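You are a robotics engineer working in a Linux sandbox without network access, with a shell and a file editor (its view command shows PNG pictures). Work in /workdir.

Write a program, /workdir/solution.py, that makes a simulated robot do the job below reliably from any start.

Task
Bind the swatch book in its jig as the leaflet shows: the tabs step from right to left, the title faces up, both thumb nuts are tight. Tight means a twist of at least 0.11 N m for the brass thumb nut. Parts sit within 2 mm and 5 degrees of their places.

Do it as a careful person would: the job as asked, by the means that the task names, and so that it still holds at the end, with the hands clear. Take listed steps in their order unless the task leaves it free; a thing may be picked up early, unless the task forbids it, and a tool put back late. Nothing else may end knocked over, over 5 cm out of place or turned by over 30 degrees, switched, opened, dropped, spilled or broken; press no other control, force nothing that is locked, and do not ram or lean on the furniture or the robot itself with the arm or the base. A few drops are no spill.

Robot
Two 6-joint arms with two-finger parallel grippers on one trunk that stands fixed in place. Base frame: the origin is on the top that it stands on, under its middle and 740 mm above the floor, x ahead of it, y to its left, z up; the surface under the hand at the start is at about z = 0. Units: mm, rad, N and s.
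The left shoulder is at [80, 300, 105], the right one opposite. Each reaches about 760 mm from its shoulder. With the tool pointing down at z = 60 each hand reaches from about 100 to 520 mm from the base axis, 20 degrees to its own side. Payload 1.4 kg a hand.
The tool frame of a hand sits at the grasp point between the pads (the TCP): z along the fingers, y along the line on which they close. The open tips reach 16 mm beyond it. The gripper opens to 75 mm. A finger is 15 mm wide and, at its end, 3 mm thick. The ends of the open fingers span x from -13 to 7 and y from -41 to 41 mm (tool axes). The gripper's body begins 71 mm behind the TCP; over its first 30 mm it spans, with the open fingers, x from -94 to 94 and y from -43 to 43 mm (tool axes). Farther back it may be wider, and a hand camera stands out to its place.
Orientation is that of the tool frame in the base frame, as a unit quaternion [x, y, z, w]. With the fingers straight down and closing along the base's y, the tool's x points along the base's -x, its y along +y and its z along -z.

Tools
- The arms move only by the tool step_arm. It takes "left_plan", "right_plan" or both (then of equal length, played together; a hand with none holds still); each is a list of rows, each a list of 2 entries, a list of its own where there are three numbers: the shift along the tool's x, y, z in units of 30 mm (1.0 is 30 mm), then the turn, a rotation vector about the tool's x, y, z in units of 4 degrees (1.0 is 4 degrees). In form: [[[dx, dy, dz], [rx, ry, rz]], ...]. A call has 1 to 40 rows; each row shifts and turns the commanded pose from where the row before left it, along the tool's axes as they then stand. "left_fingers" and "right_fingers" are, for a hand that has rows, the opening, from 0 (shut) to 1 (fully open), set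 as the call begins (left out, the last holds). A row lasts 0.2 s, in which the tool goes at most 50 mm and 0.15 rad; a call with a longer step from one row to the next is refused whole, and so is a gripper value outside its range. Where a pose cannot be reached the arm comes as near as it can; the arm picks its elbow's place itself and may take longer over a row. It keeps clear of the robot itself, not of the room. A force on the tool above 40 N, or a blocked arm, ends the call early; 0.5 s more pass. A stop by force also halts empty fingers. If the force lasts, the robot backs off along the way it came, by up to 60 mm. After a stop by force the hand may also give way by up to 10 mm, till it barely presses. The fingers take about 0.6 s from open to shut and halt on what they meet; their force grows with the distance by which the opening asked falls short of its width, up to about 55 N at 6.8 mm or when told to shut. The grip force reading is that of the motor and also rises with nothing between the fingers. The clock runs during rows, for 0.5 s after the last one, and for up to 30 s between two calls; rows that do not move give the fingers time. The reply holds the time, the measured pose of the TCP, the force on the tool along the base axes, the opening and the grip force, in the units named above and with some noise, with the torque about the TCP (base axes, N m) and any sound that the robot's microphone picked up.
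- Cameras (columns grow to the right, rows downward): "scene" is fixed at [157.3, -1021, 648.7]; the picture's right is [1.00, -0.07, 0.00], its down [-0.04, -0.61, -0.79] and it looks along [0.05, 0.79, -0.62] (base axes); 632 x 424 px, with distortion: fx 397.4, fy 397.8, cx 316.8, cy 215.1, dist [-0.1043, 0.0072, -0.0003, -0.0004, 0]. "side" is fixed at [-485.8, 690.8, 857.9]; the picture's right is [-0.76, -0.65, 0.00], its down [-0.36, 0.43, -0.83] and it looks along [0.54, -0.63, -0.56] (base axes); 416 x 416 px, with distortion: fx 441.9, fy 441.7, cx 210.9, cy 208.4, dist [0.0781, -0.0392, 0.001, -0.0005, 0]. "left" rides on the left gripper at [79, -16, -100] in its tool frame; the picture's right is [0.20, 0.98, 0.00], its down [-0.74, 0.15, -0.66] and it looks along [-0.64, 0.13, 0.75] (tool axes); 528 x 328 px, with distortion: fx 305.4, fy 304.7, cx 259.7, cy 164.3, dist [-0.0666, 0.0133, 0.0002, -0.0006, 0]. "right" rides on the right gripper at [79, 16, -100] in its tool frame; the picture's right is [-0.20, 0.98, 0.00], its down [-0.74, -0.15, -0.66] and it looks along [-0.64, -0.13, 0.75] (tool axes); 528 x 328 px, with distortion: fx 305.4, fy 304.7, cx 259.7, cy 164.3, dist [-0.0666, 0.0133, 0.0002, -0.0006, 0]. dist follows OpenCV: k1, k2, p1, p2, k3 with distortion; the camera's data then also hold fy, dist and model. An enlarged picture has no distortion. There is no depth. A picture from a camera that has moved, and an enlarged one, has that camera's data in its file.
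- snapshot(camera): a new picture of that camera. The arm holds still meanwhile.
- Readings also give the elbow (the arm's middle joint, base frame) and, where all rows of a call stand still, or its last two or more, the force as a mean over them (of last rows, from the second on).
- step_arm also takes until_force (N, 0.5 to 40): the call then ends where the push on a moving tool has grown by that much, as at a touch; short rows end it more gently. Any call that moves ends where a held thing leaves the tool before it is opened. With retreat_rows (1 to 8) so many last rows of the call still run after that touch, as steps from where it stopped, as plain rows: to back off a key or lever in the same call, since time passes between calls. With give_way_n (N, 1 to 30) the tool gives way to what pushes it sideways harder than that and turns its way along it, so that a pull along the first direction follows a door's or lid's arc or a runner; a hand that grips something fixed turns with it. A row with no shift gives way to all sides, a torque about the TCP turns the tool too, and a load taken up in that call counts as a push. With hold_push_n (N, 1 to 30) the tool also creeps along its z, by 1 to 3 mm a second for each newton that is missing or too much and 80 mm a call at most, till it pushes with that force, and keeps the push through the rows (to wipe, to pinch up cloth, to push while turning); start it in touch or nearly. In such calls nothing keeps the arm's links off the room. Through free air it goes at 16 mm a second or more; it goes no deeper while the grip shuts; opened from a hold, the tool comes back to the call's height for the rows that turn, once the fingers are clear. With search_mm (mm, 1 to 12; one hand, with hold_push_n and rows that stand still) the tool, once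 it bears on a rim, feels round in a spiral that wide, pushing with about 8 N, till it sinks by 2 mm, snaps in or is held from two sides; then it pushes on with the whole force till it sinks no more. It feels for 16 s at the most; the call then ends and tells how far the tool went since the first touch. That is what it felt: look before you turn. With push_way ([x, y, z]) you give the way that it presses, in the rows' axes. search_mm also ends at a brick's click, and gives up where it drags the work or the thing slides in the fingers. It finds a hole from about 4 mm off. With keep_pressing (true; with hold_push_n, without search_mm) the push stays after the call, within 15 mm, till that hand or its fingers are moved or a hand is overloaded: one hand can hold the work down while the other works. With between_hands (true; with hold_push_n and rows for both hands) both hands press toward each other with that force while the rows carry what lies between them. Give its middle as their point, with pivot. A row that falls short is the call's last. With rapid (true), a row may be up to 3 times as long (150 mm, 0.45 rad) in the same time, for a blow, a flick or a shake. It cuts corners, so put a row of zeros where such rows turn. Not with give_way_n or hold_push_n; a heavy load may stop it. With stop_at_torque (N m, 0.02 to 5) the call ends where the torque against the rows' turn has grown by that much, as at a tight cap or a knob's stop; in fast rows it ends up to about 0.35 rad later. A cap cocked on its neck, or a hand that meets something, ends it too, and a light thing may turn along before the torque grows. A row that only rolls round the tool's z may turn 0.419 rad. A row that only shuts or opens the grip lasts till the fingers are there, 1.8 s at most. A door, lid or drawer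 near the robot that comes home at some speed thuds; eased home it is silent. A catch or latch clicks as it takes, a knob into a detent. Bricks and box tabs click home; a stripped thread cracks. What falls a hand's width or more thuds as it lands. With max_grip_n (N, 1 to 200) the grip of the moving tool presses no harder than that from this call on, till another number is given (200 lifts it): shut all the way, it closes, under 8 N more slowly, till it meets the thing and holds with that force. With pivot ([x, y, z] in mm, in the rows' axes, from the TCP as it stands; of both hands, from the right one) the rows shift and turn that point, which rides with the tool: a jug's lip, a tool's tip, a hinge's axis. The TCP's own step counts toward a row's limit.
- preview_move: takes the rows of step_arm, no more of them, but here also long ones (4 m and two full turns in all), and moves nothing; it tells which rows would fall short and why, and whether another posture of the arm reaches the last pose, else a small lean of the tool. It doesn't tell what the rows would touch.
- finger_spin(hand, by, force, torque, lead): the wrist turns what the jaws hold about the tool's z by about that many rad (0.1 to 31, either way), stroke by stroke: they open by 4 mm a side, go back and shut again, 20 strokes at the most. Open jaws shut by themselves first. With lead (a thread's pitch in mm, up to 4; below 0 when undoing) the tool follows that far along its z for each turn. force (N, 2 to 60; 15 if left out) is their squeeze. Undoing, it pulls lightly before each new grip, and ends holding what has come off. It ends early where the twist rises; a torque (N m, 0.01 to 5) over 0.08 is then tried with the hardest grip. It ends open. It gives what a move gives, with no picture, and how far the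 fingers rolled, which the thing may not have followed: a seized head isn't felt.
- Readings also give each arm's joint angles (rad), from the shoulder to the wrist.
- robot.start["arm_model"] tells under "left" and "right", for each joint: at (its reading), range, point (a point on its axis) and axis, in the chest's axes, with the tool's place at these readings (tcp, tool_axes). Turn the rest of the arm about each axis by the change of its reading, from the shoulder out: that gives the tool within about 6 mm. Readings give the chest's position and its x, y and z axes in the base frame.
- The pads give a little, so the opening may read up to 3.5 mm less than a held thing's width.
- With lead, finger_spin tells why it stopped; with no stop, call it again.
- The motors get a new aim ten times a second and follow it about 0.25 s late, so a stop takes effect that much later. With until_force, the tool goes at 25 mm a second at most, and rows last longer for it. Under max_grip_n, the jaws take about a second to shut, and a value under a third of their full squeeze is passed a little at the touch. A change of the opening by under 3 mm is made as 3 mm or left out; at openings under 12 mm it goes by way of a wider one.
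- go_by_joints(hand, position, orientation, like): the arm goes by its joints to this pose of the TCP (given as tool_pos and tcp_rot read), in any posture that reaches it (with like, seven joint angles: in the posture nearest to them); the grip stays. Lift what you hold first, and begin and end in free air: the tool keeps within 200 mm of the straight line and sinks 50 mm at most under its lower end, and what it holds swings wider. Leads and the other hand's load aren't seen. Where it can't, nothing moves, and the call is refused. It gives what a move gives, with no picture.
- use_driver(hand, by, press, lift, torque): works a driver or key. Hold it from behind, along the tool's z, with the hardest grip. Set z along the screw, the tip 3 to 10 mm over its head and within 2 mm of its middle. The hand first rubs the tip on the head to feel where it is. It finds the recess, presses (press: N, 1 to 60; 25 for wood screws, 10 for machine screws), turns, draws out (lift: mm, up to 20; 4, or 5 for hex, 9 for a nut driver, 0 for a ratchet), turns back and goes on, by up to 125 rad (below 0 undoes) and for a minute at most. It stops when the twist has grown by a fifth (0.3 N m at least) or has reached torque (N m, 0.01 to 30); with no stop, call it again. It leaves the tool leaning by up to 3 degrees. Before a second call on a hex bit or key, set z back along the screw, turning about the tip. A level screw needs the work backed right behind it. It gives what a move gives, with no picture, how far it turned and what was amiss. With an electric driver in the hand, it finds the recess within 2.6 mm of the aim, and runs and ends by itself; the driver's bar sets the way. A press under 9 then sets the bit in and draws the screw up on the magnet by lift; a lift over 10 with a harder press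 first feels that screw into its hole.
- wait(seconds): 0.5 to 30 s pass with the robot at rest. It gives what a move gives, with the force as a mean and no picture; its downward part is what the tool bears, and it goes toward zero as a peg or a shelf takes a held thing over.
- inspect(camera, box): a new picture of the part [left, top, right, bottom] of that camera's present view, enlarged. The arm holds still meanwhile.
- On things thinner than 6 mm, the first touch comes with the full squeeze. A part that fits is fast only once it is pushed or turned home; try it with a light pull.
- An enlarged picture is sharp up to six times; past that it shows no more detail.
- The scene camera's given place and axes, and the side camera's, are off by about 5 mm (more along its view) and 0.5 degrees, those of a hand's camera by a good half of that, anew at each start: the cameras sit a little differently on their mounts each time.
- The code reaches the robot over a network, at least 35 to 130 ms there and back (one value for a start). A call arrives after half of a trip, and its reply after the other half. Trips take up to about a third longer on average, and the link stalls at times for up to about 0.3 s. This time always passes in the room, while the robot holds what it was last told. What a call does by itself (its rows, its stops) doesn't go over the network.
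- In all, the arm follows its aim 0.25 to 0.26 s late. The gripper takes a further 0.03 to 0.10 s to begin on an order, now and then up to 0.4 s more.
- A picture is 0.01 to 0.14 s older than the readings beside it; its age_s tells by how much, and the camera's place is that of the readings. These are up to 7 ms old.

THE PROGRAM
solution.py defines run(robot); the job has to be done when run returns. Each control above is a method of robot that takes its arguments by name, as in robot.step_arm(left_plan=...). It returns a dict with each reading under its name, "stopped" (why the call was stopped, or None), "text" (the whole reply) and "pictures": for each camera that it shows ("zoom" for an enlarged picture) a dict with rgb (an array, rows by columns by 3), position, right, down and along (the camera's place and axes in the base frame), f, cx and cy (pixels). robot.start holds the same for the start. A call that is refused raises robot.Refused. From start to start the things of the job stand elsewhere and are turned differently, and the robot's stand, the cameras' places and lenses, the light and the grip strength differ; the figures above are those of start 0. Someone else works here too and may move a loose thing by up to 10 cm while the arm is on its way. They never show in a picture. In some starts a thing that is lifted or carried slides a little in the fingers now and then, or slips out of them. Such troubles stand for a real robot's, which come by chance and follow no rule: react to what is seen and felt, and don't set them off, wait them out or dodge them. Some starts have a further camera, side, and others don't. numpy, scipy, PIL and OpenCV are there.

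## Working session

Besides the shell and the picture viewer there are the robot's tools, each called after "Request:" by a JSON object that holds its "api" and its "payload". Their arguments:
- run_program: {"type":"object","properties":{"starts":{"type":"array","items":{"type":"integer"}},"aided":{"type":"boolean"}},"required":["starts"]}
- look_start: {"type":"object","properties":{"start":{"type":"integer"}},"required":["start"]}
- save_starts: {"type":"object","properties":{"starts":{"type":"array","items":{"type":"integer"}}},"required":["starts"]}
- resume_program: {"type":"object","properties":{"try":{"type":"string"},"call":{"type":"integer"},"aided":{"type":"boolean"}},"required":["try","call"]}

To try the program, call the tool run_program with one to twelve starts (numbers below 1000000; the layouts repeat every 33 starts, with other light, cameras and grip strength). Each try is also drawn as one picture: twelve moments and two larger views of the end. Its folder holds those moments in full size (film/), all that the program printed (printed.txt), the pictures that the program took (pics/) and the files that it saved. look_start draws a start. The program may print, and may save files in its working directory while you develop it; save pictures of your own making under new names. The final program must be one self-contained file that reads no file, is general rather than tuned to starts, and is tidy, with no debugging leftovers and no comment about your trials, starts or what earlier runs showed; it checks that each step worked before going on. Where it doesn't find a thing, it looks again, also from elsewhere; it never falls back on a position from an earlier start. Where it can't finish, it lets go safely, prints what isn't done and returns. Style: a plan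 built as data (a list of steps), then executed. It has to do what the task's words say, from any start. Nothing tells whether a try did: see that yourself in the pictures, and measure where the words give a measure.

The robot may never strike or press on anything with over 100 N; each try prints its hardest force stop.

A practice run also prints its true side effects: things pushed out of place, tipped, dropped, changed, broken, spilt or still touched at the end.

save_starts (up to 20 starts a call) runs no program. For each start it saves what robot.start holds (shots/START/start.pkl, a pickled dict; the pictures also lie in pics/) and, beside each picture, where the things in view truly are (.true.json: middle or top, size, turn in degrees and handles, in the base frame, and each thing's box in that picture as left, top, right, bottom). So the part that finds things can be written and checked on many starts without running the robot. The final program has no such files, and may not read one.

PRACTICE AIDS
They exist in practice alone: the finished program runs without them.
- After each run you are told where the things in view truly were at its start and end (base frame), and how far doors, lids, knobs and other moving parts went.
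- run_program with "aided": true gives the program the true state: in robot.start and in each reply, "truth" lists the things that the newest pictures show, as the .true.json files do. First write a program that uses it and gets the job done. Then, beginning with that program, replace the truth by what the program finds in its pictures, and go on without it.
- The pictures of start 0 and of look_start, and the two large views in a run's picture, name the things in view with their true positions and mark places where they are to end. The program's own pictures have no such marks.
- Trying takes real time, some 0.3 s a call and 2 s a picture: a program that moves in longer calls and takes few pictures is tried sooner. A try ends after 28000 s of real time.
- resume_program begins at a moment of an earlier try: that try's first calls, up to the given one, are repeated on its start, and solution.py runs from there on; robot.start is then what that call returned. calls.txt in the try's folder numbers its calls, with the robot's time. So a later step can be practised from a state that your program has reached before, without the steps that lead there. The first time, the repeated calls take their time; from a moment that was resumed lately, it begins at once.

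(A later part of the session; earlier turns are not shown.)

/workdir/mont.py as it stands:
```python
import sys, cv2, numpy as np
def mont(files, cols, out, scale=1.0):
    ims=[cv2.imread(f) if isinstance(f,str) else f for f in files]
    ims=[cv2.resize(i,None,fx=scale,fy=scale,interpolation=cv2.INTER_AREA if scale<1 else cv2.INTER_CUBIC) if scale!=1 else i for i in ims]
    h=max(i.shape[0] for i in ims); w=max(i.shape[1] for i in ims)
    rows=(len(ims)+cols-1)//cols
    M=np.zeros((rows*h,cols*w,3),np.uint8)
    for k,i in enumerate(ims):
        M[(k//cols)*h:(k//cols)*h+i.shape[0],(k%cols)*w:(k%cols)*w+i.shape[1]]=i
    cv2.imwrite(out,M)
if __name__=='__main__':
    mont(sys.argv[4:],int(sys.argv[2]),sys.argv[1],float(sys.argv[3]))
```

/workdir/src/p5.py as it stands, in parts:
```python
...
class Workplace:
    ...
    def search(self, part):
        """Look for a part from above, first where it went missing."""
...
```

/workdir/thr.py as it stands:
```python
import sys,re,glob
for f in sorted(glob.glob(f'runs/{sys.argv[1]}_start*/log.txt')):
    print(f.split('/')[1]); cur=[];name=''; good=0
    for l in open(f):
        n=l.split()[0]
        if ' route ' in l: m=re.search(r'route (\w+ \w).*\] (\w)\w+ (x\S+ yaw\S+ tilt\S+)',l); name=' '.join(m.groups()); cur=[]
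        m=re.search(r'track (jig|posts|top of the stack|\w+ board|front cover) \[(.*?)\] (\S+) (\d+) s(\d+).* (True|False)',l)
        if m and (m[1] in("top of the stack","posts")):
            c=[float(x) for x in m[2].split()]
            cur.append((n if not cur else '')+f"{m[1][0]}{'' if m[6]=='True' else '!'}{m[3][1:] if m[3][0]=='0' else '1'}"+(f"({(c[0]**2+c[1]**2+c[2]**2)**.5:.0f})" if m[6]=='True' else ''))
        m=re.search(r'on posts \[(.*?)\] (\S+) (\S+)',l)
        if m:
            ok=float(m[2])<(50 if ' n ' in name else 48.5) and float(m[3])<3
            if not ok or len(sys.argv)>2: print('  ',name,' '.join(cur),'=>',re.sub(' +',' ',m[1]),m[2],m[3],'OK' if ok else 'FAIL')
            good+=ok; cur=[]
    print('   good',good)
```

Request:
{"api": "run_program", "payload": {"starts": [119,130,110,126,102,104]}}

```text
start 119: the program ran to its end; ended at 918 s after 477 calls; force stops 0; side effects: none; picture: runs/047_start119/film.png
truly, at the start (base frame, mm): black swatch board middle [527.0, -463.0, 14.0], turned -129.0 degrees; purple swatch board middle [165.0, 20.0, 14.0], turned -139.0 degrees; blue swatch board middle [591.0, -278.0, 14.0], turned 50.0 degrees; teal swatch board middle [308.0, 129.0, 14.0], turned 42.0 degrees; green swatch board middle [463.0, -406.0, 14.0], turned -131.0 degrees; yellow swatch board middle [108.0, 84.0, 14.0], turned -137.0 degrees; orange swatch board middle [655.0, -335.0, 14.0], turned 47.0 degrees; red swatch board middle [229.0, -54.0, 14.0], turned 39.0 degrees; white swatch board middle [601.0, -527.0, 14.0], turned 48.0 degrees; brown front cover middle [248.0, 198.0, 14.0], turned 39.0 degrees; silver washer middle [323.0, 36.0, 14.0], turned -49.0 degrees; silver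 washer middle [683.0, -426.0, 14.0], turned -41.0 degrees; brass thumb nut middle [443.0, -98.0, 6.0], turned -34.0 degrees; brass thumb nut middle [495.0, -199.0, 6.0], turned -99.0 degrees; binding post carton middle [339.0, 453.0, 30.0], turned -48.0 degrees; slatted rest middle [236.0, 74.0, 6.0], turned -49.0 degrees
truly, at the end (base frame, mm): black swatch board middle [342.0, -181.0, 12.0], turned -45.0 degrees; purple swatch board middle [341.0, -181.0, 15.0], turned -45.0 degrees; blue swatch board middle [341.0, -181.0, 18.0], turned -45.0 degrees; teal swatch board middle [342.0, -180.0, 21.0], turned -45.0 degrees; green swatch board middle [341.0, -181.0, 24.0], turned -45.0 degrees; yellow swatch board middle [341.0, -182.0, 27.0], turned -45.0 degrees; orange swatch board middle [669.0, -344.0, 14.0], turned 55.0 degrees; red swatch board middle [229.0, -54.0, 14.0], turned 39.0 degrees; white swatch board middle [603.0, -521.0, 14.0], turned 47.0 degrees; brown front cover middle [248.0, 198.0, 14.0], turned 39.0 degrees; silver washer middle [323.0, 36.0, 14.0], turned -49.0 degrees; silver washer middle [685.0, -420.0, 14.0], turned -42.0 degrees; brass thumb nut middle [443.0, -98.0, 6.0], turned -34.0 degrees; brass thumb nut middle [495.0, -199.0, 6.0], turned -99.0 degrees; binding post carton middle [339.0, 453.0, 30.0], turned -48.0 degrees; spare type carton middle [88.0, 697.0, 25.0], turned -49.0 degrees
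black board, attempt 1: the black board is not to be seen
black board, attempt 2: the black board is not to be seen
black board, attempt 3: the black board is not to be seen
orange board, attempt 1: the fingers missed the orange board
orange board, attempt 2: the orange board is not where it was
orange board, attempt 3: no arm can bring the orange board to the jig
orange board, attempt 4: no arm can bring the orange board to the jig
orange board, attempt 5: no arm can bring the orange board to the jig
orange board, attempt 6: no arm can bring the orange board to the jig
orange board, attempt 7: no arm can bring the orange board to the jig
orange board, attempt 8: no arm can bring the orange board to the jig
orange board, attempt 9: no arm can bring the orange board to the jig
orange board, attempt 10: no arm can bring the orange board to the jig
Not done: orange board, red board, white board, front cover, first washer, second washer, first nut, second nut

start 130: the program ran to its end; ended at 1910 s after 990 calls; force stops 0; side effects: none; picture: runs/047_start130/film.png
truly, at the start (base frame, mm): black swatch board middle [43.0, -544.0, 14.0], turned -170.0 degrees; purple swatch board middle [171.0, 35.0, 14.0], turned -171.0 degrees; blue swatch board middle [211.0, -445.0, 14.0], turned 9.0 degrees; teal swatch board middle [351.0, 51.0, 14.0], turned 10.0 degrees; green swatch board middle [31.0, -459.0, 14.0], turned -172.0 degrees; yellow swatch board middle [158.0, 120.0, 14.0], turned -169.0 degrees; orange swatch board middle [222.0, -530.0, 14.0], turned 6.0 degrees; red swatch board middle [186.0, -62.0, 14.0], turned 7.0 degrees; white swatch board middle [57.0, -641.0, 14.0], turned 7.0 degrees; brown front cover middle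 [337.0, 142.0, 14.0], turned 7.0 degrees; silver washer middle [314.0, -35.0, 14.0], turned -81.0 degrees; silver washer middle [185.0, -616.0, 14.0], turned -82.0 degrees; brass thumb nut middle [350.0, -159.0, 6.0], turned 72.0 degrees; brass thumb nut middle [300.0, -202.0, 6.0], turned -115.0 degrees; leaflet middle [549.0, -221.0, 133.0], turned -90.0 degrees; binding post carton middle [610.0, 230.0, 30.0], turned -93.0 degrees
truly, at the end (base frame, mm): black swatch board middle [164.0, -220.0, 12.0], turned -91.0 degrees; purple swatch board middle [164.0, -221.0, 15.0], turned -90.0 degrees; blue swatch board middle [163.0, -220.0, 18.0], turned -91.0 degrees; teal swatch board middle [164.0, -220.0, 21.0], turned -91.0 degrees; green swatch board middle [163.0, -221.0, 24.0], turned -90.0 degrees; yellow swatch board middle [164.0, -220.0, 27.0], turned -91.0 degrees; orange swatch board middle [165.0, -221.0, 30.0], turned -91.0 degrees; red swatch board middle [165.0, -220.0, 33.0], turned -90.0 degrees; white swatch board middle [164.0, -220.0, 36.0], turned -90.0 degrees; brown front cover middle [171.0, -220.0, 39.0], turned -90.0 degrees; silver washer middle [180.0, -261.0, 43.0], turned -40.0 degrees; silver washer middle [181.0, -180.0, 43.0], turned 31.0 degrees; brass thumb nut middle [180.0, -260.0, 51.0], turned 51.0 degrees; brass thumb nut middle [180.0, -180.0, 51.0], turned -108.0 degrees; slatted rest middle [133.0, -537.0, 6.0], turned -82.0 degrees; green furniture middle [120.0, 675.0, 6.0], turned -2.0 degrees
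green board, attempt 1: the right arm fell short
The book is bound.

start 110: the program ran to its end; ended at 1677 s after 866 calls; force stops 1, the hardest at 45 N; side effects: swatch back was pushed out of place; picture: runs/047_start110/film.png
truly, at the start (base frame, mm): black swatch board middle [223.0, -461.0, 14.0], turned -159.0 degrees; purple swatch board middle [223.0, 206.0, 14.0], turned 173.0 degrees; blue swatch board middle [368.0, -331.0, 14.0], turned 20.0 degrees; teal swatch board middle [401.0, 173.0, 14.0], turned -6.0 degrees; green swatch board middle [194.0, -380.0, 14.0], turned -161.0 degrees; yellow swatch board middle [233.0, 291.0, 14.0], turned 175.0 degrees; orange swatch board middle [397.0, -412.0, 14.0], turned 17.0 degrees; red swatch board middle [212.0, 108.0, 14.0], turned -9.0 degrees; white swatch board middle [256.0, -553.0, 14.0], turned 18.0 degrees; brown front cover middle [411.0, 264.0, 14.0], turned -9.0 degrees; silver washer middle [342.0, 99.0, 14.0], turned -97.0 degrees; silver washer middle [376.0, -504.0, 14.0], turned -71.0 degrees; brass thumb nut middle [508.0, 57.0, 6.0], turned 154.0 degrees; brass thumb nut middle [368.0, -219.0, 6.0], turned 16.0 degrees; slatted rest middle [312.0, 189.0, 6.0], turned -97.0 degrees; slatted rest middle [310.0, -436.0, 6.0], turned -71.0 degrees
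truly, at the end (base frame, mm): black swatch board middle [164.0, -140.0, 11.0], turned -47.0 degrees; purple swatch board middle [164.0, -141.0, 14.0], turned -47.0 degrees; blue swatch board middle [164.0, -140.0, 17.0], turned -47.0 degrees; teal swatch board middle [164.0, -140.0, 20.0], turned -47.0 degrees; green swatch board middle [164.0, -140.0, 22.0], turned -47.0 degrees; yellow swatch board middle [164.0, -140.0, 25.0], turned -47.0 degrees; orange swatch board middle [164.0, -140.0, 28.0], turned -47.0 degrees; red swatch board middle [164.0, -139.0, 31.0], turned -47.0 degrees; white swatch board middle [163.0, -139.0, 34.0], turned -47.0 degrees; brown front cover middle [168.0, -135.0, 37.0], turned -47.0 degrees; silver washer middle [202.0, -156.0, 44.0], turned -88.0 degrees; silver washer middle [148.0, -98.0, 37.0], turned 74.0 degrees; brass thumb nut middle [201.0, -156.0, 57.0], turned 146.0 degrees; brass thumb nut middle [147.0, -98.0, 45.0], turned 82.0 degrees; slatted rest middle [310.0, -436.0, 6.0], turned -71.0 degrees; slatted rest middle [312.0, 189.0, 6.0], turned -97.0 degrees
second nut, attempt 1: the second nut is not where it was
second nut, attempt 2: the posts are not clear to see
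second nut, attempt 3: the second nut is not where it was
second nut, attempt 4: the book is not clear to see
second nut, attempt 5: the right arm did not follow
second nut, attempt 6: the book is not clear to see
second nut, attempt 7: the right arm cannot hold the second nut over the posts
second nut, attempt 8: the right arm cannot hold the second nut over the posts
second nut, attempt 9: the right arm cannot hold the second nut over the posts
second nut, attempt 10: the right arm cannot hold the second nut over the posts
Not done: second nut

start 126: the program ran to its end; ended at 1433 s after 756 calls; force stops 0; side effects: swatch back was pushed out of place; picture: runs/047_start126/film.png
truly, at the start (base frame, mm): black swatch board middle [230.0, -270.0, 14.0], turned -174.0 degrees; purple swatch board middle [252.0, 345.0, 14.0], turned 168.0 degrees; blue swatch board middle [404.0, -184.0, 14.0], turned 5.0 degrees; teal swatch board middle [425.0, 295.0, 14.0], turned -11.0 degrees; green swatch board middle [224.0, -184.0, 14.0], turned -176.0 degrees; yellow swatch board middle [269.0, 429.0, 14.0], turned 170.0 degrees; orange swatch board middle [410.0, -269.0, 14.0], turned 2.0 degrees; red swatch board middle [231.0, 249.0, 14.0], turned -14.0 degrees; white swatch board middle [237.0, -368.0, 14.0], turned 3.0 degrees; brown front cover middle [444.0, 385.0, 14.0], turned -14.0 degrees; silver washer middle [359.0, 228.0, 14.0], turned -102.0 degrees; silver washer middle [366.0, -353.0, 14.0], turned -86.0 degrees; brass thumb nut middle [504.0, 5.0, 6.0], turned -105.0 degrees; brass thumb nut middle [382.0, 45.0, 6.0], turned 38.0 degrees; slatted rest middle [338.0, 320.0, 6.0], turned -102.0 degrees; slatted rest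 middle [320.0, -270.0, 6.0], turned -86.0 degrees
truly, at the end (base frame, mm): black swatch board middle [137.0, -6.0, 4.0], turned -75.0 degrees; purple swatch board middle [137.0, -5.0, 7.0], turned -75.0 degrees; blue swatch board middle [137.0, -6.0, 10.0], turned -75.0 degrees; teal swatch board middle [137.0, -6.0, 13.0], turned -75.0 degrees; green swatch board middle [137.0, -6.0, 16.0], turned -75.0 degrees; yellow swatch board middle [137.0, -6.0, 19.0], turned -75.0 degrees; orange swatch board middle [137.0, -6.0, 22.0], turned -75.0 degrees; red swatch board middle [137.0, -6.0, 25.0], turned -75.0 degrees; white swatch board middle [137.0, -6.0, 28.0], turned -75.0 degrees; brown front cover middle [142.0, -4.0, 31.0], turned -75.0 degrees; silver washer middle [162.0, -40.0, 34.0], turned 160.0 degrees; silver washer middle [142.0, 37.0, 34.0], turned 68.0 degrees; brass thumb nut middle [142.0, 37.0, 47.0], turned -60.0 degrees; brass thumb nut middle [382.0, 45.0, 6.0], turned 38.0 degrees; slatted rest middle [320.0, -270.0, 6.0], turned -86.0 degrees; slatted rest middle [338.0, 320.0, 6.0], turned -102.0 degrees
first nut, attempt 1: the book is not clear to see
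first nut, attempt 2: the posts are not clear to see
first nut, attempt 3: the book is not clear to see
first nut, attempt 4: the first nut is not where it was
first nut, attempt 5: the first nut is not where it was
first nut, attempt 6: the first nut is not where it was
first nut, attempt 7: the first nut is not where it was
first nut, attempt 8: the first nut is not where it was
first nut, attempt 9: the first nut is not where it was
first nut, attempt 10: the first nut is not where it was
Not done: first nut, second nut

start 102: the program ran to its end; ended at 2028 s after 1006 calls; force stops 0; side effects: none; picture: runs/047_start102/film.png
truly, at the start (base frame, mm): black swatch board middle [236.0, -315.0, 14.0], turned -164.0 degrees; purple swatch board middle [236.0, 322.0, 14.0], turned 174.0 degrees; blue swatch board middle [393.0, -199.0, 14.0], turned 15.0 degrees; teal swatch board middle [414.0, 291.0, 14.0], turned -5.0 degrees; green swatch board middle [215.0, -232.0, 14.0], turned -166.0 degrees; yellow swatch board middle [245.0, 407.0, 14.0], turned 176.0 degrees; orange swatch board middle [414.0, -283.0, 14.0], turned 12.0 degrees; red swatch board middle [225.0, 224.0, 14.0], turned -8.0 degrees; white swatch board middle [260.0, -410.0, 14.0], turned 13.0 degrees; brown front cover middle [424.0, 382.0, 14.0], turned -8.0 degrees; silver washer middle [356.0, 217.0, 14.0], turned -96.0 degrees; silver washer middle [385.0, -373.0, 14.0], turned -76.0 degrees; brass thumb nut middle [435.0, 78.0, 6.0], turned 157.0 degrees; brass thumb nut middle [375.0, -16.0, 6.0], turned 18.0 degrees; slatted rest middle [325.0, 306.0, 6.0], turned -96.0 degrees; slatted rest middle [325.0, -299.0, 6.0], turned -76.0 degrees
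truly, at the end (base frame, mm): black swatch board middle [264.0, -20.0, 12.0], turned -90.0 degrees; purple swatch board middle [264.0, -20.0, 15.0], turned -90.0 degrees; blue swatch board middle [265.0, -20.0, 18.0], turned -90.0 degrees; teal swatch board middle [265.0, -20.0, 21.0], turned -91.0 degrees; green swatch board middle [265.0, -20.0, 24.0], turned -91.0 degrees; yellow swatch board middle [264.0, -20.0, 27.0], turned -91.0 degrees; orange swatch board middle [264.0, -20.0, 30.0], turned -90.0 degrees; red swatch board middle [264.0, -20.0, 33.0], turned -90.0 degrees; white swatch board middle [263.0, -20.0, 36.0], turned -90.0 degrees; brown front cover middle [270.0, -20.0, 39.0], turned -90.0 degrees; silver washer middle [279.0, -60.0, 43.0], turned -69.0 degrees; silver washer middle [280.0, 20.0, 43.0], turned 41.0 degrees; brass thumb nut middle [280.0, 20.0, 51.0], turned 142.0 degrees; brass thumb nut middle [280.0, -60.0, 51.0], turned 12.0 degrees; slatted rest middle [325.0, -299.0, 6.0], turned -76.0 degrees; slatted rest middle [325.0, 306.0, 6.0], turned -96.0 degrees
The book is bound.

start 104: the program ran to its end; ended at 1713 s after 864 calls; force stops 0; side effects: none; picture: runs/047_start104/film.png
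truly, at the start (base frame, mm): black swatch board middle [197.0, -577.0, 14.0], turned -158.0 degrees; purple swatch board middle [208.0, 121.0, 14.0], turned 168.0 degrees; blue swatch board middle [340.0, -445.0, 14.0], turned 21.0 degrees; teal swatch board middle [382.0, 73.0, 14.0], turned -11.0 degrees; green swatch board middle [167.0, -497.0, 14.0], turned -160.0 degrees; yellow swatch board middle [225.0, 205.0, 14.0], turned 170.0 degrees; orange swatch board middle [370.0, -526.0, 14.0], turned 18.0 degrees; red swatch board middle [188.0, 25.0, 14.0], turned -14.0 degrees; white swatch board middle [232.0, -669.0, 14.0], turned 19.0 degrees; brown front cover middle [400.0, 163.0, 14.0], turned -14.0 degrees; silver washer middle [317.0, 5.0, 14.0], turned -102.0 degrees; silver washer middle [351.0, -618.0, 14.0], turned -70.0 degrees; brass thumb nut middle [464.0, -164.0, 6.0], turned -173.0 degrees; brass thumb nut middle [465.0, -232.0, 6.0], turned -152.0 degrees; back cover middle [264.0, -220.0, 30.0], turned -90.0 degrees; slatted rest middle [295.0, 97.0, 6.0], turned -102.0 degrees
truly, at the end (base frame, mm): black swatch board middle [264.0, -221.0, 12.0], turned -90.0 degrees; purple swatch board middle [264.0, -221.0, 15.0], turned -90.0 degrees; blue swatch board middle [265.0, -220.0, 18.0], turned -90.0 degrees; teal swatch board middle [265.0, -220.0, 21.0], turned -90.0 degrees; green swatch board middle [264.0, -220.0, 24.0], turned -90.0 degrees; yellow swatch board middle [264.0, -221.0, 27.0], turned -90.0 degrees; orange swatch board middle [265.0, -220.0, 30.0], turned -90.0 degrees; red swatch board middle [264.0, -220.0, 33.0], turned -90.0 degrees; white swatch board middle [265.0, -220.0, 36.0], turned -90.0 degrees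; brown front cover middle [270.0, -220.0, 39.0], turned -90.0 degrees; silver washer middle [280.0, -260.0, 43.0], turned -156.0 degrees; silver washer middle [280.0, -180.0, 43.0], turned 14.0 degrees; brass thumb nut middle [280.0, -261.0, 51.0], turned 169.0 degrees; brass thumb nut middle [281.0, -181.0, 51.0], turned -142.0 degrees; slatted rest middle [284.0, -551.0, 6.0], turned -70.0 degrees; green furniture middle [220.0, 675.0, 6.0], turned -2.0 degrees
The book is bound.
```

```bash
cd /workdir; python3 thr.py 047; grep -n "CK first nut" runs/047_start126/log.txt | head -2; awk '/CK first nut/{f=1} f{print}' runs/047_start126/log.txt | cut -c1-220 | head -90
```

```text
047_start102
   good 14
047_start104
   green b r x25 yaw0 tilt-0 46t.97(2) t.97(1) t1(1) p1(0) t1(0) p1(0) p1(1) => -1.03 -0.11 -0.77 -0.11 50.21 0.39 FAIL
   good 14
047_start110
   second n l x0 yaw0 tilt24 177t.97(7) t.90(1) p1(0) t.92(3) t.95(2) t.91(1) t.96(1) =>  1.39 -2.67 53.44 9.14 FAIL
   good 13
047_start119
   good 6
047_start126
   first n r x0 yaw0 tilt24 154t.96(3) t.89(1) p1(1) t.95(2) t.73(3) t!.36 t!.40 t!.90 => 0.58 2.78 48.78 3.27 FAIL
   good 12
047_start130
   red b r x-13 yaw0 tilt-8 95t1(3) t.99(0) t1(0) p.94(0) t1(0) p.97(1) p.94(0) =>  0.29 0.45 -0.33 0.48 45.66 6.3 FAIL
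   good 14
538:150 CK first nut call 566 t 1077.3
597:170 CK first nut call 625 t 1194.0
150 CK first nut call 566 t 1077.3
150 route first nut [507.45   1.47  -0.15   0.01   0.   -13.66] right x0 yaw0 tilt24 roll0 None t 1029.6
150   track first nut [ 4.35 -3.59 -0.52  0.1  -0.18 -4.52] 1.00 84 s2 sd [4.93 4.82 3.57] [0.57 0.54 0.72] 1 True
151   track first nut [-3.24  1.67 -3.15 -0.21 -0.01 -2.08] 0.94 79 s19 sd [1.09 1.04 1.27] [0.21 0.23 0.22] 2 True
152   track first nut [-0.59  0.75 -0.33  0.07 -0.13 -0.54] 0.92 77 s3 sd [0.61 0.57 0.69] [0.19 0.21 0.19] 1 True
153   track first nut [-0.25  0.15 -0.14  0.04 -0.11 -0.16] 0.92 77 s1 sd [0.54 0.5  0.61] [0.18 0.19 0.17] 1 True
154      sink 2.48 [1.21 0.64 3.71] 1.23 [1.2, -0.5, 3.1]
154      sink 1.21 [ 0.23  0.15 -0.38] 0 [1.2, -1.0, 2.7]
154   down [-1.52  0.   -2.74] [1.2, -1.0, 2.7] [508.53  -2.42  -0.02]
154   gap 18.6
154   lookout [ 8 12] [16.4  21.   18.87 16.12] 1.58
154   hold [-1.04 -0.13 -0.95  0.04  0.69  0.  ] 0.93 42 18.6
154   track top of the stack [-0.97  1.25  3.01  0.13  0.38 -0.15] 0.96 70 s4 sd [2.35 2.36 1.52] [0.49 0.35 0.45] 1 True
155   track top of the stack [ 0.27 -0.34  0.69 -0.22  0.09  0.09] 0.89 50 s1 sd [1.22 1.16 1.19] [0.41 0.31 0.39] 1 True
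156   track posts [-0.61  0.46  0.36  0.04  0.05 -0.12] 1.00 32 s1 sd [0.86 0.82 0.61] [0.49 0.55 0.49] 1 True
157   settle [-0.62  0.77] 61.08 [0.73 2.12 1.83 1.76 1.78 1.58]
157   settle [-0.41  0.46] 58.51 [0.72 2.05 1.88 1.8  1.79 1.59]
157   hold [  1.23   4.04   6.03   6.06 -21.     0.08] 0.85 41 18.6
158   track top of the stack [ 0.96 -0.33 -1.2  -0.21 -0.12 -0.01] 0.95 79 s5 sd [0.72 0.65 0.68] [0.4  0.32 0.34] 1 True
159   seen [ 2.12 -2.25] 65.66
159   settle [ 3.02 -3.48] 59.23 [0.75 2.1  1.87 1.89 1.55 1.77]
159   settle [-1.08 -2.6 ] 57.84 [0.73 2.14 1.79 1.99 1.44 1.73]
159   settle [-1.08 -1.1 ] 57.85 [0.71 2.06 1.91 2.24 1.42 1.71]
159   settle [-1.79 -1.12] 57.95 [0.69 2.03 1.96 2.44 1.47 1.75]
159   settle [-0.93 -0.81] 58.67 [0.69 2.01 1.99 2.56 1.49 1.75]
159   settle [0.14 0.14] 58.39 [0.71 1.98 1.95 2.48 1.54 1.75]
159   hold [-3.36 -3.63 -5.7  -3.52  7.24 -0.13] 0.72 34 18.2
160   track top of the stack [-1.57  2.81  0.13 -0.43  0.41 -0.03] 0.73 80 s13 sd [1.71 1.67 1.83] [0.89 0.57 0.31] 2 True
161   seen [-4.82  3.92] 52.74
161   settle [-1.48 -0.59] 56.14 [0.79 1.95 1.78 2.34 1.76 1.62]
161   settle [-0.8  -0.03] 57.19 [0.77 1.92 1.69 2.25 1.75 1.57]
161   hold [ -4.92  -1.54  -4.19  -2.79 -12.03   0.04] 0.85 45 18.2
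162   track top of the stack [ 0.32 -0.52 -0.38 -0.03 -0.1   0.02] 0.36 34 s0 sd [1.38 1.21 1.18] [0.83 0.52 0.43] 2 False
163   seen [-0.04  4.69] 53.22
163   settle [ 0.67 -1.69] 60.04 [0.81 1.97 1.72 2.38 1.72 1.55]
163   settle [-0.41 -0.92] 59.5 [0.85 1.98 1.77 2.52 1.81 1.59]
163   hold [-0.69 -0.09 -0.19 -0.95  0.05 -0.02] 0.83 45 18.2
164   track top of the stack [-0.85  0.1   1.47  0.02  0.24 -0.01] 0.40 46 s1 sd [1.79 1.62 1.78] [1.07 0.66 0.34] 2 False
165   seen [-0.29 -0.15] 59.67
165      sink 9.29 [ 0.65  1.34 11.03] 1.74 [0.8, -1.1, 2.4]
165      sink 5.03 [1.09 2.12 8.12] 4.83 [2.2, -1.6, 4.6]
165      sink 3.25 [1.5  3.03 5.39] 6.97 [0.8, 0.0, 3.4]
165      sink 2.15 [0.57 3.8  3.84] 8.65 [1.1, 0.7, 2.9]
165      sink 1.34 [0.72 3.91 2.58] 9.89 [1.8, -0.3, 3.9]
165      sink 0.08 [0.62 3.95 2.35] 12.16 [1.4, -0.1, 4.3]
165      sink 0.0 [0.72 4.15 2.16] 14.32 [1.1, -0.3, 4.1]
165   hold [ 1.55  0.41  1.36 -0.16  1.68  0.  ] 0.84 42 18.2
166   track top of the stack [ 4.8  -2.49  2.01  0.62 -1.11  0.2 ] 0.90 112 s58 sd [1.92 1.7  1.92] [0.23 0.48 0.16] 2 False
167   on posts [0.58 2.78] 48.78 3.27 [1.1, -0.3, 4.1]
167   hold [0.93 0.2  0.2  0.4  0.06 0.  ] 0.88 44 18.2
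167   track top of the stack [-4.82  1.21  0.31 -0.41 -0.11  0.86] 0.61 81 s10 sd [3.96 3.75 4.79] [0.41 0.72 0.26] 2 False
168   pulled 2.72 2.47 0.08 [3.3, -0.3, -5.7]
168   lookout [ 8 -8] [18.98 19.87 16.69 21.68] 1.2
168   hold [-0.23  0.1  -0.4   0.21 -0.71 -0.  ] 0.90 44 18.2
168   track top of the stack [-11.34  17.78  -5.07  -0.92  -0.16   2.14] 0.72 87 s82 sd [4.34 4.16 4.94] [1.75 1.34 0.74] 3 False
169   hold [-0.16  0.05  0.04 -0.08  0.41  0.  ] 0.90 44 18.2
169   track top of the stack [-14.54  18.86  -5.99  -1.03  -0.21   1.99] 0.78 94 s47 sd [6.54 6.31 7.22] [2.17 1.62 0.89] 4 False
170 TROUBLE first nut 0 the book is not clear to see
170 CK trouble call 623 t 1188.4
170 CK first nut call 625 t 1194.0
170 route first nut [507.95  -2.05  -0.03   0.01  -0.03 -19.21] right x8 yaw2 tilt48 roll-1 [392. -44.   0.] t 1194.0
170   hold [-0.4   0.09 -0.03  0.29  0.34  0.  ] 0.94 46 18.2
170      sink 43.09 [11.22  8.5  48.54] 5.45 [-1.6, 1.4, 4.6]
170      sink 42.54 [11.7   9.16 48.  ] 10.92 [-0.6, 1.8, 6.8]
170   set [-36.52  -0.52 -13.53] [-0.6, 1.8, 6.8]
170 route first nut [ 405.01  -33.61    0.     -0.     -0.   -141.71] right x0 yaw0 tilt8 roll0 None t 1205.5
170   track first nut [10.03 -0.9  43.99  0.37  1.63  0.7 ] 0.94 45 s41 sd [7.95 8.19 7.66] [0.47 0.13 0.77] 4 False
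171   track first nut [-2.68 -1.07 -3.89 -0.09 -4.14 -0.69] 0.98 82 s24 sd [1.22 1.06 1.2 ] [0.31 0.11 0.29] 1 True
172   track first nut [ 0.32 -0.24 -0.1   0.25 -0.63 -0.17] 0.98 82 s1 sd [0.83 0.94 0.97] [0.26 0.09 0.27] 1 True
173   track first nut [ 0.25 -0.02 -0.02  0.18 -0.42 -0.01] 0.99 83 s1 sd [0.55 0.6  0.64] [0.24 0.08 0.25] 1 True
174      sink 2.67 [ 0.16 -0.35  2.94] 0.27 [1.4, -0.1, 3.0]
174      sink 0.44 [ 0.13  0.19 -0.87] 0 [-0.6, -1.3, 2.8]
174   down [-0.58  0.06 -2.57] [-0.6, -1.3, 2.8] [406.19 -27.13  12.04]
174   gap 18.4
174   lookout [48 12] [16.21 18.4  43.6  17.98] 7.25
174   hold [ 0.43 -0.07  0.4   0.25 -0.16 -0.  ] 1.00 41 18.2
174   track top of the stack [ 9.13 -6.04 -4.65 -0.71 -0.97 -1.53] 0.55 54 s23 sd [5.17 5.52 1.18] [0.65 0.38 0.5 ] 3 False
175   hold [ 0.18  0.    0.16  0.15 -0.37  0.  ] 1.00 41 18.2
175   track top of the stack [16.9  -6.49 -4.7  -1.29 -1.25 -1.45] 0.75 67 s9 sd [7.   7.34 4.74] [0.55 0.45 0.57] 4 True
176   track top of the stack [-0.46  0.02 -0.14 -0.09 -0.17 -0.07] 0.69 40 s0 sd [1.24 1.22 1.25] [0.44 0.33 0.5 ] 1 False
177   track posts [-0.78 -0.92  0.19  0.05 -0.08  0.24] 0.25 8 s1 sd [1.38 1.36 1.25] [0.84 0.79 1.04] 1 False
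178   track posts [-0.79  5.63  0.44  0.01  0.   -0.19] 0.44 14 s3 sd [3.3  3.29 1.25] [0.99 0.86 1.19] 3 False
179 TROUBLE first nut 1 the posts are not clear to see
179 CK trouble call 651 t 1231.8
179      sink 23.03 [-5.73 -2.38 27.97] 4.93 [3.2, 2.7, 10.5]
179   set [  3.6    1.54 -16.67] [3.2, 2.7, 10.5]
179 CK first nut call 657 t 1246.2
179 route first nut [ 385.69  -62.84    0.     -0.     -0.   -144.22] right x0 yaw0 tilt8 roll0 None t 1246.2
179   track first nut [-1.84 -0.68 19.27  0.43  1.08  0.65] 1.00 72 s12 sd [7.54 7.51 5.78] [0.3  0.09 0.38] 3 True
180   track first nut [ 0.74 -3.06 -1.07  0.92 -0.52 -0.12] 1.00 84 s18 sd [0.82 0.79 0.83] [0.25 0.07 0.27] 1 True
```

```bash
cd /workdir; ls runs/047_start126/ | grep -E "d1(5[3-9]|6[0-9])"; python3 mont.py v/m.png 3 0.65 runs/047_start126/d15[3789]*.jpg runs/047_start126/d16[0-4]*.jpg
```

```text
d153_firstnut.jpg
d154_topofthestack.jpg
d155_topofthestack.jpg
d156_posts.jpg
d157_hold.jpg
d158_topofthestack.jpg
d159_hold.jpg
d160_topofthestack.jpg
d161_hold.jpg
d162_topofthestack.jpg
d163_hold.jpg
d164_topofthestack.jpg
d165_hold.jpg
d166_topofthestack.jpg
d167_topofthestack.jpg
d168_topofthestack.jpg
d169_topofthestack.jpg
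```

View /workdir/v/m.png

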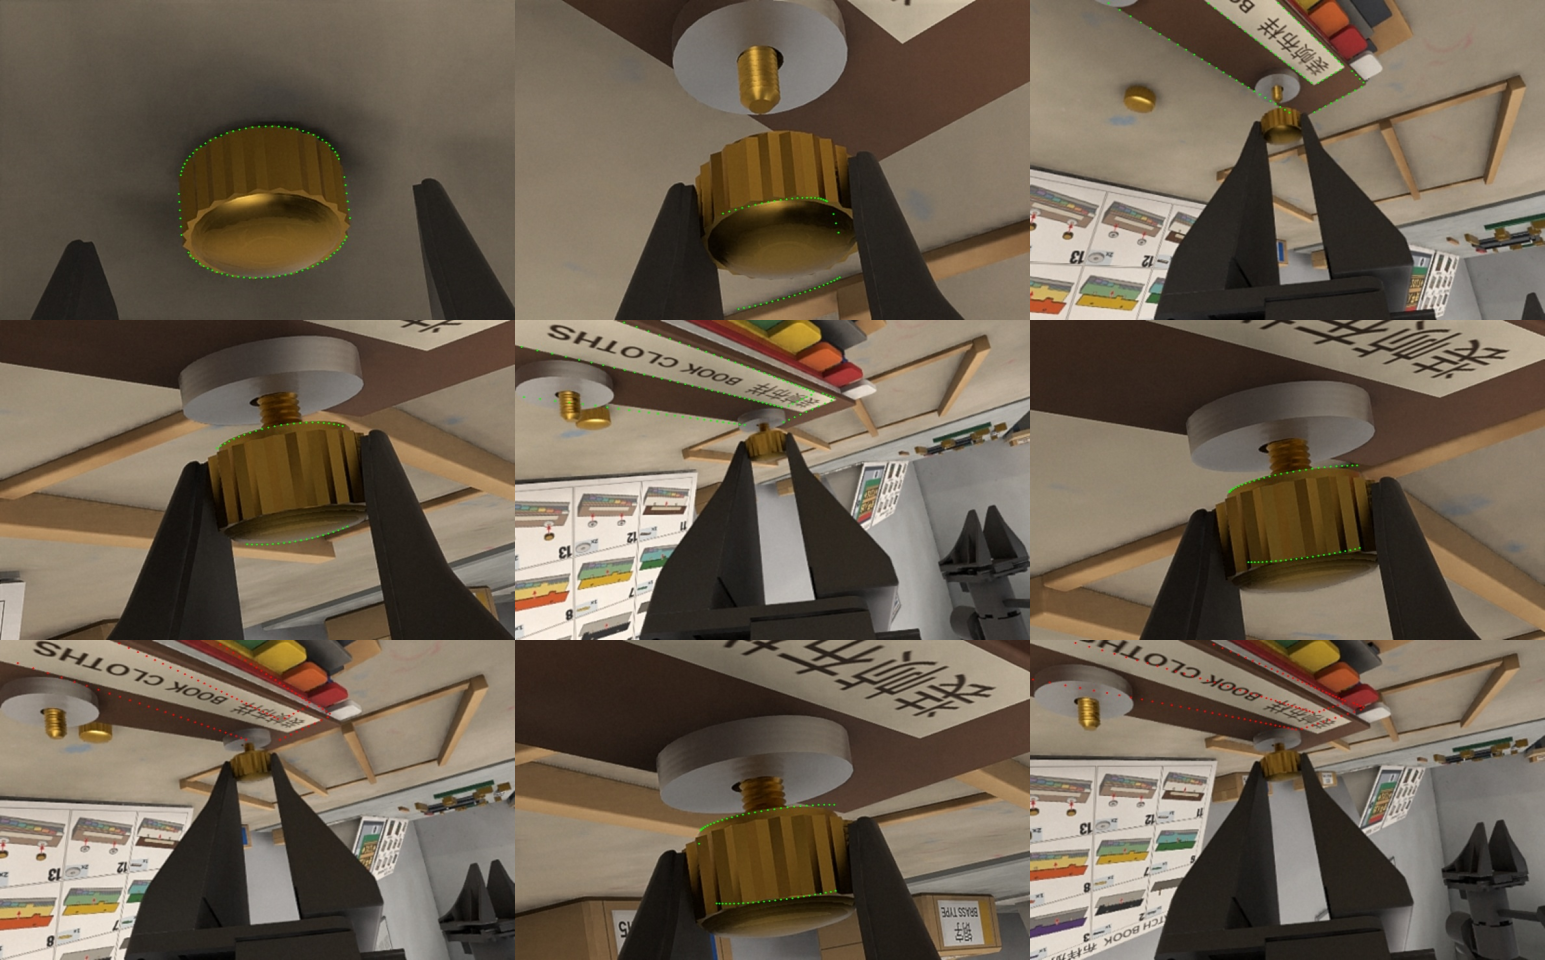

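```bash
cd /workdir; awk '/CK second nut/{f=1} f{print}' runs/047_start110/log.txt | cut -c1-220 | head -70
```

```text
173 CK second nut call 713 t 1417.1
173 route second nut [511.45  67.64  -0.07   0.01  -0.01  18.62] left x0 yaw0 tilt24 roll0 None t 920.7
173   track second nut [0. 0. 0. 0. 0. 0.] 0.00 0 s0 sd [4.12 5.13 3.69] [4.12 5.13 3.69] 4 False
174 round second nut [516.22 154.9   -5.85] 1.0 84 [514.72 154.42  -4.21]
174 TROUBLE second nut 0 the second nut is not where it was
174 CK trouble call 720 t 1429.0
174 CK second nut call 722 t 1434.8
174 route second nut [515.78 153.81  -0.06  -0.01  -0.03  39.64] left x0 yaw0 tilt24 roll0 None t 1434.8
174   track second nut [ 2.4   2.3  -0.8  -0.07 -0.16  0.15] 1.00 84 s2 sd [2.42 2.34 3.31] [0.23 0.28 0.33] 1 True
175   track second nut [-3.47 -1.88 -0.23 -0.06 -0.18  0.19] 0.90 76 s18 sd [0.93 0.91 1.02] [0.21 0.27 0.23] 2 True
176   track second nut [-0.5  -0.58  0.38 -0.14 -0.13  0.14] 0.88 74 s3 sd [0.55 0.55 0.61] [0.18 0.23 0.19] 3 True
177      sink 2.48 [ 0.42 -0.34  2.2 ] 0 [0.4, 1.3, 3.3]
177      sink 0.0 [-0.34  0.29  0.03] 0.03 [-0.5, 1.0, 2.6]
177   down [-1.06  0.17 -3.39] [-0.5, 1.0, 2.6] [514.26 154.98  -0.01]
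177   gap 18.2
177   lookout [ 0 12] [18.72 18.84 18.62 15.74] 2.06
177   hold [-0.51 -0.17 -0.17 -0.44  1.3   0.  ] 0.91 39 18.2
177   track top of the stack [ 1.32  5.46  3.38  0.24 -0.53  0.25] 0.97 71 s6 sd [2.81 3.19 2.04] [0.57 0.39 0.48] 3 True
178   track top of the stack [-0.4  -0.09  0.52 -0.3  -0.03 -0.04] 0.90 47 s1 sd [1.25 1.19 1.22] [0.47 0.35 0.42] 1 True
179   track posts [-0.35 -0.21 -0.26 -0.02  0.02 -0.04] 1.00 32 s0 sd [0.89 0.86 0.67] [0.54 0.59 0.53] 1 True
180   settle [ 0.88 -1.58] 63.27 [0.86 2.28 1.66 1.87 1.71 1.73]
180   settle [ 0.76 -0.47] 60.89 [0.87 2.29 1.76 1.91 1.73 1.79]
180   settle [-0.14 -0.34] 60.8 [0.86 2.3  1.85 1.98 1.72 1.8 ]
180   hold [ -0.52  -1.87   5.68  -1.61 -15.48   0.02] 0.86 37 18.2
181   track top of the stack [ 1.12 -1.2   2.03  0.   -0.19 -0.06] 0.92 77 s12 sd [0.76 0.76 0.79] [0.46 0.32 0.36] 1 True
182   seen [2.8  0.47] 65.01
182   settle [-0.16  0.32] 56.77 [0.84 2.24 1.82 1.95 1.66 1.8 ]
182   hold [-2.89  1.69 -6.48  0.98 13.96  0.01] 0.80 35 18.2
183   track top of the stack [ 0.6  -1.48 -0.15 -0.33  0.04 -0.16] 0.95 96 s2 sd [1.78 1.76 1.92] [0.82 0.45 0.33] 1 True
184   seen [ 0.98 -1.91] 51.0
184   settle [-1.01 -0.18] 60.62 [0.81 2.24 1.65 1.83 1.65 1.76]
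184   settle [0.96 0.3 ] 62.62 [0.82 2.24 1.88 2.04 1.61 1.79]
184   hold [-0.29  0.05  0.37 -0.14  3.48  0.  ] 0.89 39 18.2
184   track top of the stack [-0.04  0.8   1.12  0.03 -0.09  0.14] 0.91 73 s1 sd [1.72 1.75 1.78] [0.59 0.39 0.45] 1 True
185   seen [0.29 0.03] 62.13
185      sink 11.11 [-1.5   1.98 10.2 ] 0 [4.4, -7.4, 2.0]
185      sink 4.2 [-1.34  2.04  5.78] 1.57 [5.4, -9.4, 2.8]
185      sink 2.31 [-1.8   2.38  3.66] 2.92 [3.3, -5.5, -0.1]
185      sink 1.16 [-2.07  2.39  3.55] 5.31 [5.1, -9.4, 2.7]
185      sink 1.05 [-2.17  2.32  3.35] 7.61 [3.4, -6.5, 1.4]
185      sink 0.85 [-2.27  2.48  3.18] 9.94 [4.0, -8.2, 3.7]
185      sink 0.68 [-2.27  2.46  2.84] 12.1 [2.1, -3.4, 1.6]
185      sink 0.34 [-2.47  2.49  2.72] 14.49 [3.7, -7.9, 3.9]
185   hold [ -4.98  -0.32   4.32   2.54 -13.07  -0.04] 0.90 26 18.2
186   track top of the stack [-0.07 -0.69 -0.56 -0.19  0.04  0.08] 0.96 88 s2 sd [1.   0.93 0.99] [0.56 0.37 0.36] 1 True
187   on posts [ 1.39 -2.67] 53.44 9.14 [3.7, -7.9, 3.9]
187   hold [ 4.96 -1.27  1.65 -3.43 -0.65 -0.03] 0.88 36 18.2
188   track top of the stack [-0.76 -0.57  3.05 -0.07 -0.6   0.51] 0.93 85 s4 sd [3.53 3.74 4.43] [0.75 0.52 0.5 ] 1 True
189   pulled -1.94 3.53 -4.49 [0.5, 1.2, -4.6]
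189   lookout [8 0] [18.1  23.71 21.37 18.17] 1.02
189   hold [-7.    0.93 -9.38 -0.24  9.63  0.01] 0.76 35 18.2
190   track top of the stack [ 7.93 -4.44  5.3   0.07 -1.6   0.4 ] 0.81 79 s44 sd [1.93 1.9  1.36] [0.86 0.54 0.46] 3 False
191   hold [-1.88 -0.24 -1.1  -0.15  1.16 -0.  ] 0.80 37 18.2
192   track top of the stack [ 6.74 -4.96  5.61 -0.35 -2.91 -0.48] 0.85 82 s20 sd [5.22 5.43 5.47] [1.09 0.73 0.61] 4 True
193   track top of the stack [-1.46 -0.38  0.59 -0.24 -0.72 -0.48] 0.92 44 s6 sd [1.55 1.33 1.32] [0.87 0.63 0.54] 1 True
194   track posts [0. 0. 0. 0. 0. 0.] 0.00 0 s0 sd [1.15 1.   0.76] [1.15 1.   0.76] 1 False
195   track posts [0. 0. 0. 0. 0. 0.] 0.00 0 s0 sd [3.21 3.16 0.76] [3.21 3.16 0.76] 3 False
196 TROUBLE second nut 1 the posts are not clear to see
196 CK trouble call 770 t 1505.1
196      sink 31.07 [ 3.7   1.4  36.82] 5.76 [-0.1, 1.4, 9.4]
196   set [-11.56   2.51 -22.18] [-0.1, 1.4, 9.4]
196 CK second nut call 776 t 1521.3
196 route second nut [396.   -26.86   0.     0.     0.   135.26] right x0 yaw0 tilt8 roll0 None t 1422.7
196   track second nut [ 6.54  6.23 -6.09  0.33 -0.11  0.23] 0.38 32 s7 sd [4.84 4.74 3.39] [0.19 0.47 0.79] 4 False
197 TROUBLE second nut 2 the second nut is not where it was
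197 CK trouble call 782 t 1533.0
197 CK second nut call 784 t 1537.9
197 round second nut [367.91  63.06   1.  ] 0.9 76 [363.08  54.53  27.65]
197 route second nut [359.42  48.19  35.42  -0.72   6.82 -10.4 ] right x0 yaw0 tilt8 roll0 None t 1544.1
197   track second nut [-4.61  1.96 11.05  6.46 -4.55  2.11] 0.98 82 s11 sd [3.77 3.25 4.63] [0.26 0.24 0.38] 2 True
```

```bash
cd /workdir; cat > hs.py <<'E'
import sys,re,glob,numpy as np
for f in sorted(sum([glob.glob(f'runs/{r}_start*/log.txt') for r in sys.argv[1:]],[])):
    name=''
    for l in open(f):
        if ' route ' in l: name=re.search(r'route (\w+ \w+)',l)[1]; k=0
        if 'TROUBLE' in l and 'nut' in l and 'where it was' not in l: break
        m=re.search(r'(\d+)\s+hold \[(.*?)\] (\S+) (\d+) (\S+)',l)
        if m:
            c=np.array(m[2].split(),float); k+=1
            if float(m[3])<0.8 or (k>1 and (np.abs(c[:3]).max()>1.5 or np.abs(c[3:]).max()>3)) or (k==1 and (np.abs(c[:3]).max()>3 or np.abs(c[3:]).max()>4)):
                print(f.split('/')[1],name,k,l.strip())
E
python3 hs.py 042 047
```

```text
042_start67 black board 4 7   hold [-0.08  0.02  0.05  0.16 -0.07 -0.03] 0.78 64 42.9
042_start67 orange board 16 79   hold [-1.57  0.85 -2.43  1.07  1.32  0.56] 0.98 79 42.6
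042_start67 first washer 1 130   hold [ 3.53 -0.14  1.78  0.97 -0.89 -0.01] 1.00 40 19.8
042_start68 black board 6 9   hold [-0.62  0.01 -0.37  0.57 -0.07 -0.09] 0.78 57 42.9
042_start68 green board 4 54   hold [-0.39  0.02  0.12 -0.94 -0.25 -0.1 ] 0.75 67 42.9
042_start70 front cover 4 98   hold [ 1.7   0.41 -0.34  0.92 -0.52  0.45] 0.84 88 42.9
042_start73 black board 4 9   hold [-0.37 -0.02 -0.14  1.69 -0.08 -0.01] 0.77 63 42.9
042_start73 blue board 5 36   hold [ 0.3   0.03  0.07 -0.58 -0.1  -0.06] 0.78 59 42.9
042_start73 green board 5 55   hold [ 0.19 -0.11  0.72 -0.53 -0.57  0.15] 0.74 67 43.2
042_start74 black board 5 10   hold [ 0.3   0.01  0.51 -0.2  -0.4   0.06] 0.71 59 43.0
042_start74 yellow board 4 65   hold [-0.26  0.05 -0.27  0.11  0.   -0.06] 0.79 64 43.0
042_start74 red board 4 131   hold [-0.03 -0.35  0.82  0.18 -0.75 -0.33] 0.76 61 43.0
042_start75 black board 6 7   hold [-0.44 -0.04 -0.33  1.15  0.   -0.02] 0.78 69 43.0
042_start75 teal board 7 47   hold [-2.46 -0.91  2.89 -3.4   0.07 -0.02] 0.78 66 43.0
042_start75 teal board 8 48   hold [ 2.23  0.96 -2.57  3.09  0.18  0.14] 0.90 79 43.0
042_start75 teal board 7 69   hold [-0.46 -0.24  1.4  -2.94 -0.56 -0.24] 0.73 64 43.0
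042_start75 teal board 1 86   hold [-0.57 -0.   -2.51  2.32  4.68 -0.17] 0.92 80 42.8
042_start75 yellow board 8 155   hold [-4.53  0.32 -1.26  0.2  -1.38 -0.4 ] 0.73 64 43.0
042_start93 teal board 21 145   hold [ 0.12  0.01  0.26 -0.74  0.31  0.04] 0.77 63 42.9
042_start97 black board 1 4   hold [-0.12  0.15 -0.    0.28  0.34  0.22] 0.75 64 42.9
042_start97 black board 3 11   hold [ 0.19 -0.12  0.64 -0.58  0.23  0.02] 0.74 62 42.9
042_start97 black board 4 12   hold [-0.04 -0.01  0.09 -0.67  0.01  0.02] 0.77 65 42.9
042_start97 black board 5 13   hold [-0.33  0.06 -0.63  1.87 -0.14 -0.12] 0.78 66 42.9
042_start97 yellow board 4 76   hold [-0.11 -0.14  0.1   0.18  0.13  0.09] 0.79 66 42.9
042_start97 red board 4 98   hold [-0.36 -0.38  0.94  1.68  0.64  0.21] 0.72 52 42.9
047_start102 purple board 5 25   hold [-0.05  0.    0.01  0.27 -0.08  0.  ] 0.79 70 42.9
047_start102 second nut 2 189   hold [ 0.82 -0.19  1.93  0.23  2.42 -0.  ] 0.95 40 18.7
047_start110 second nut 2 180   hold [ -0.52  -1.87   5.68  -1.61 -15.48   0.02] 0.86 37 18.2
047_start110 second nut 3 182   hold [-2.89  1.69 -6.48  0.98 13.96  0.01] 0.80 35 18.2
047_start110 second nut 4 184   hold [-0.29  0.05  0.37 -0.14  3.48  0.  ] 0.89 39 18.2
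047_start110 second nut 5 185   hold [ -4.98  -0.32   4.32   2.54 -13.07  -0.04] 0.90 26 18.2
047_start110 second nut 6 187   hold [ 4.96 -1.27  1.65 -3.43 -0.65 -0.03] 0.88 36 18.2
047_start110 second nut 7 189   hold [-7.    0.93 -9.38 -0.24  9.63  0.01] 0.76 35 18.2
047_start110 second nut 8 191   hold [-1.88 -0.24 -1.1  -0.15  1.16 -0.  ] 0.80 37 18.2
047_start126 first nut 2 157   hold [  1.23   4.04   6.03   6.06 -21.     0.08] 0.85 41 18.6
047_start126 first nut 3 159   hold [-3.36 -3.63 -5.7  -3.52  7.24 -0.13] 0.72 34 18.2
047_start126 first nut 4 161   hold [ -4.92  -1.54  -4.19  -2.79 -12.03   0.04] 0.85 45 18.2
047_start126 first nut 6 165   hold [ 1.55  0.41  1.36 -0.16  1.68  0.  ] 0.84 42 18.2
047_start130 black board 4 11   hold [-0.02 -0.03  0.21  0.22 -0.03  0.05] 0.73 63 42.8
047_start130 red board 4 103   hold [-0.5   0.16  1.35 -6.26 -1.48 -0.44] 0.77 57 42.8
047_start130 red board 5 104   hold [ 0.58 -0.55  0.31  5.89  0.27  0.08] 0.86 63 42.8
```

```bash
cd /workdir; python3 mont.py v/m.png 3 0.65 runs/047_start110/d18[0-9]_hold.jpg runs/047_start110/d181*.jpg; ls runs/*/ | grep -c hold
```

```text
301
```

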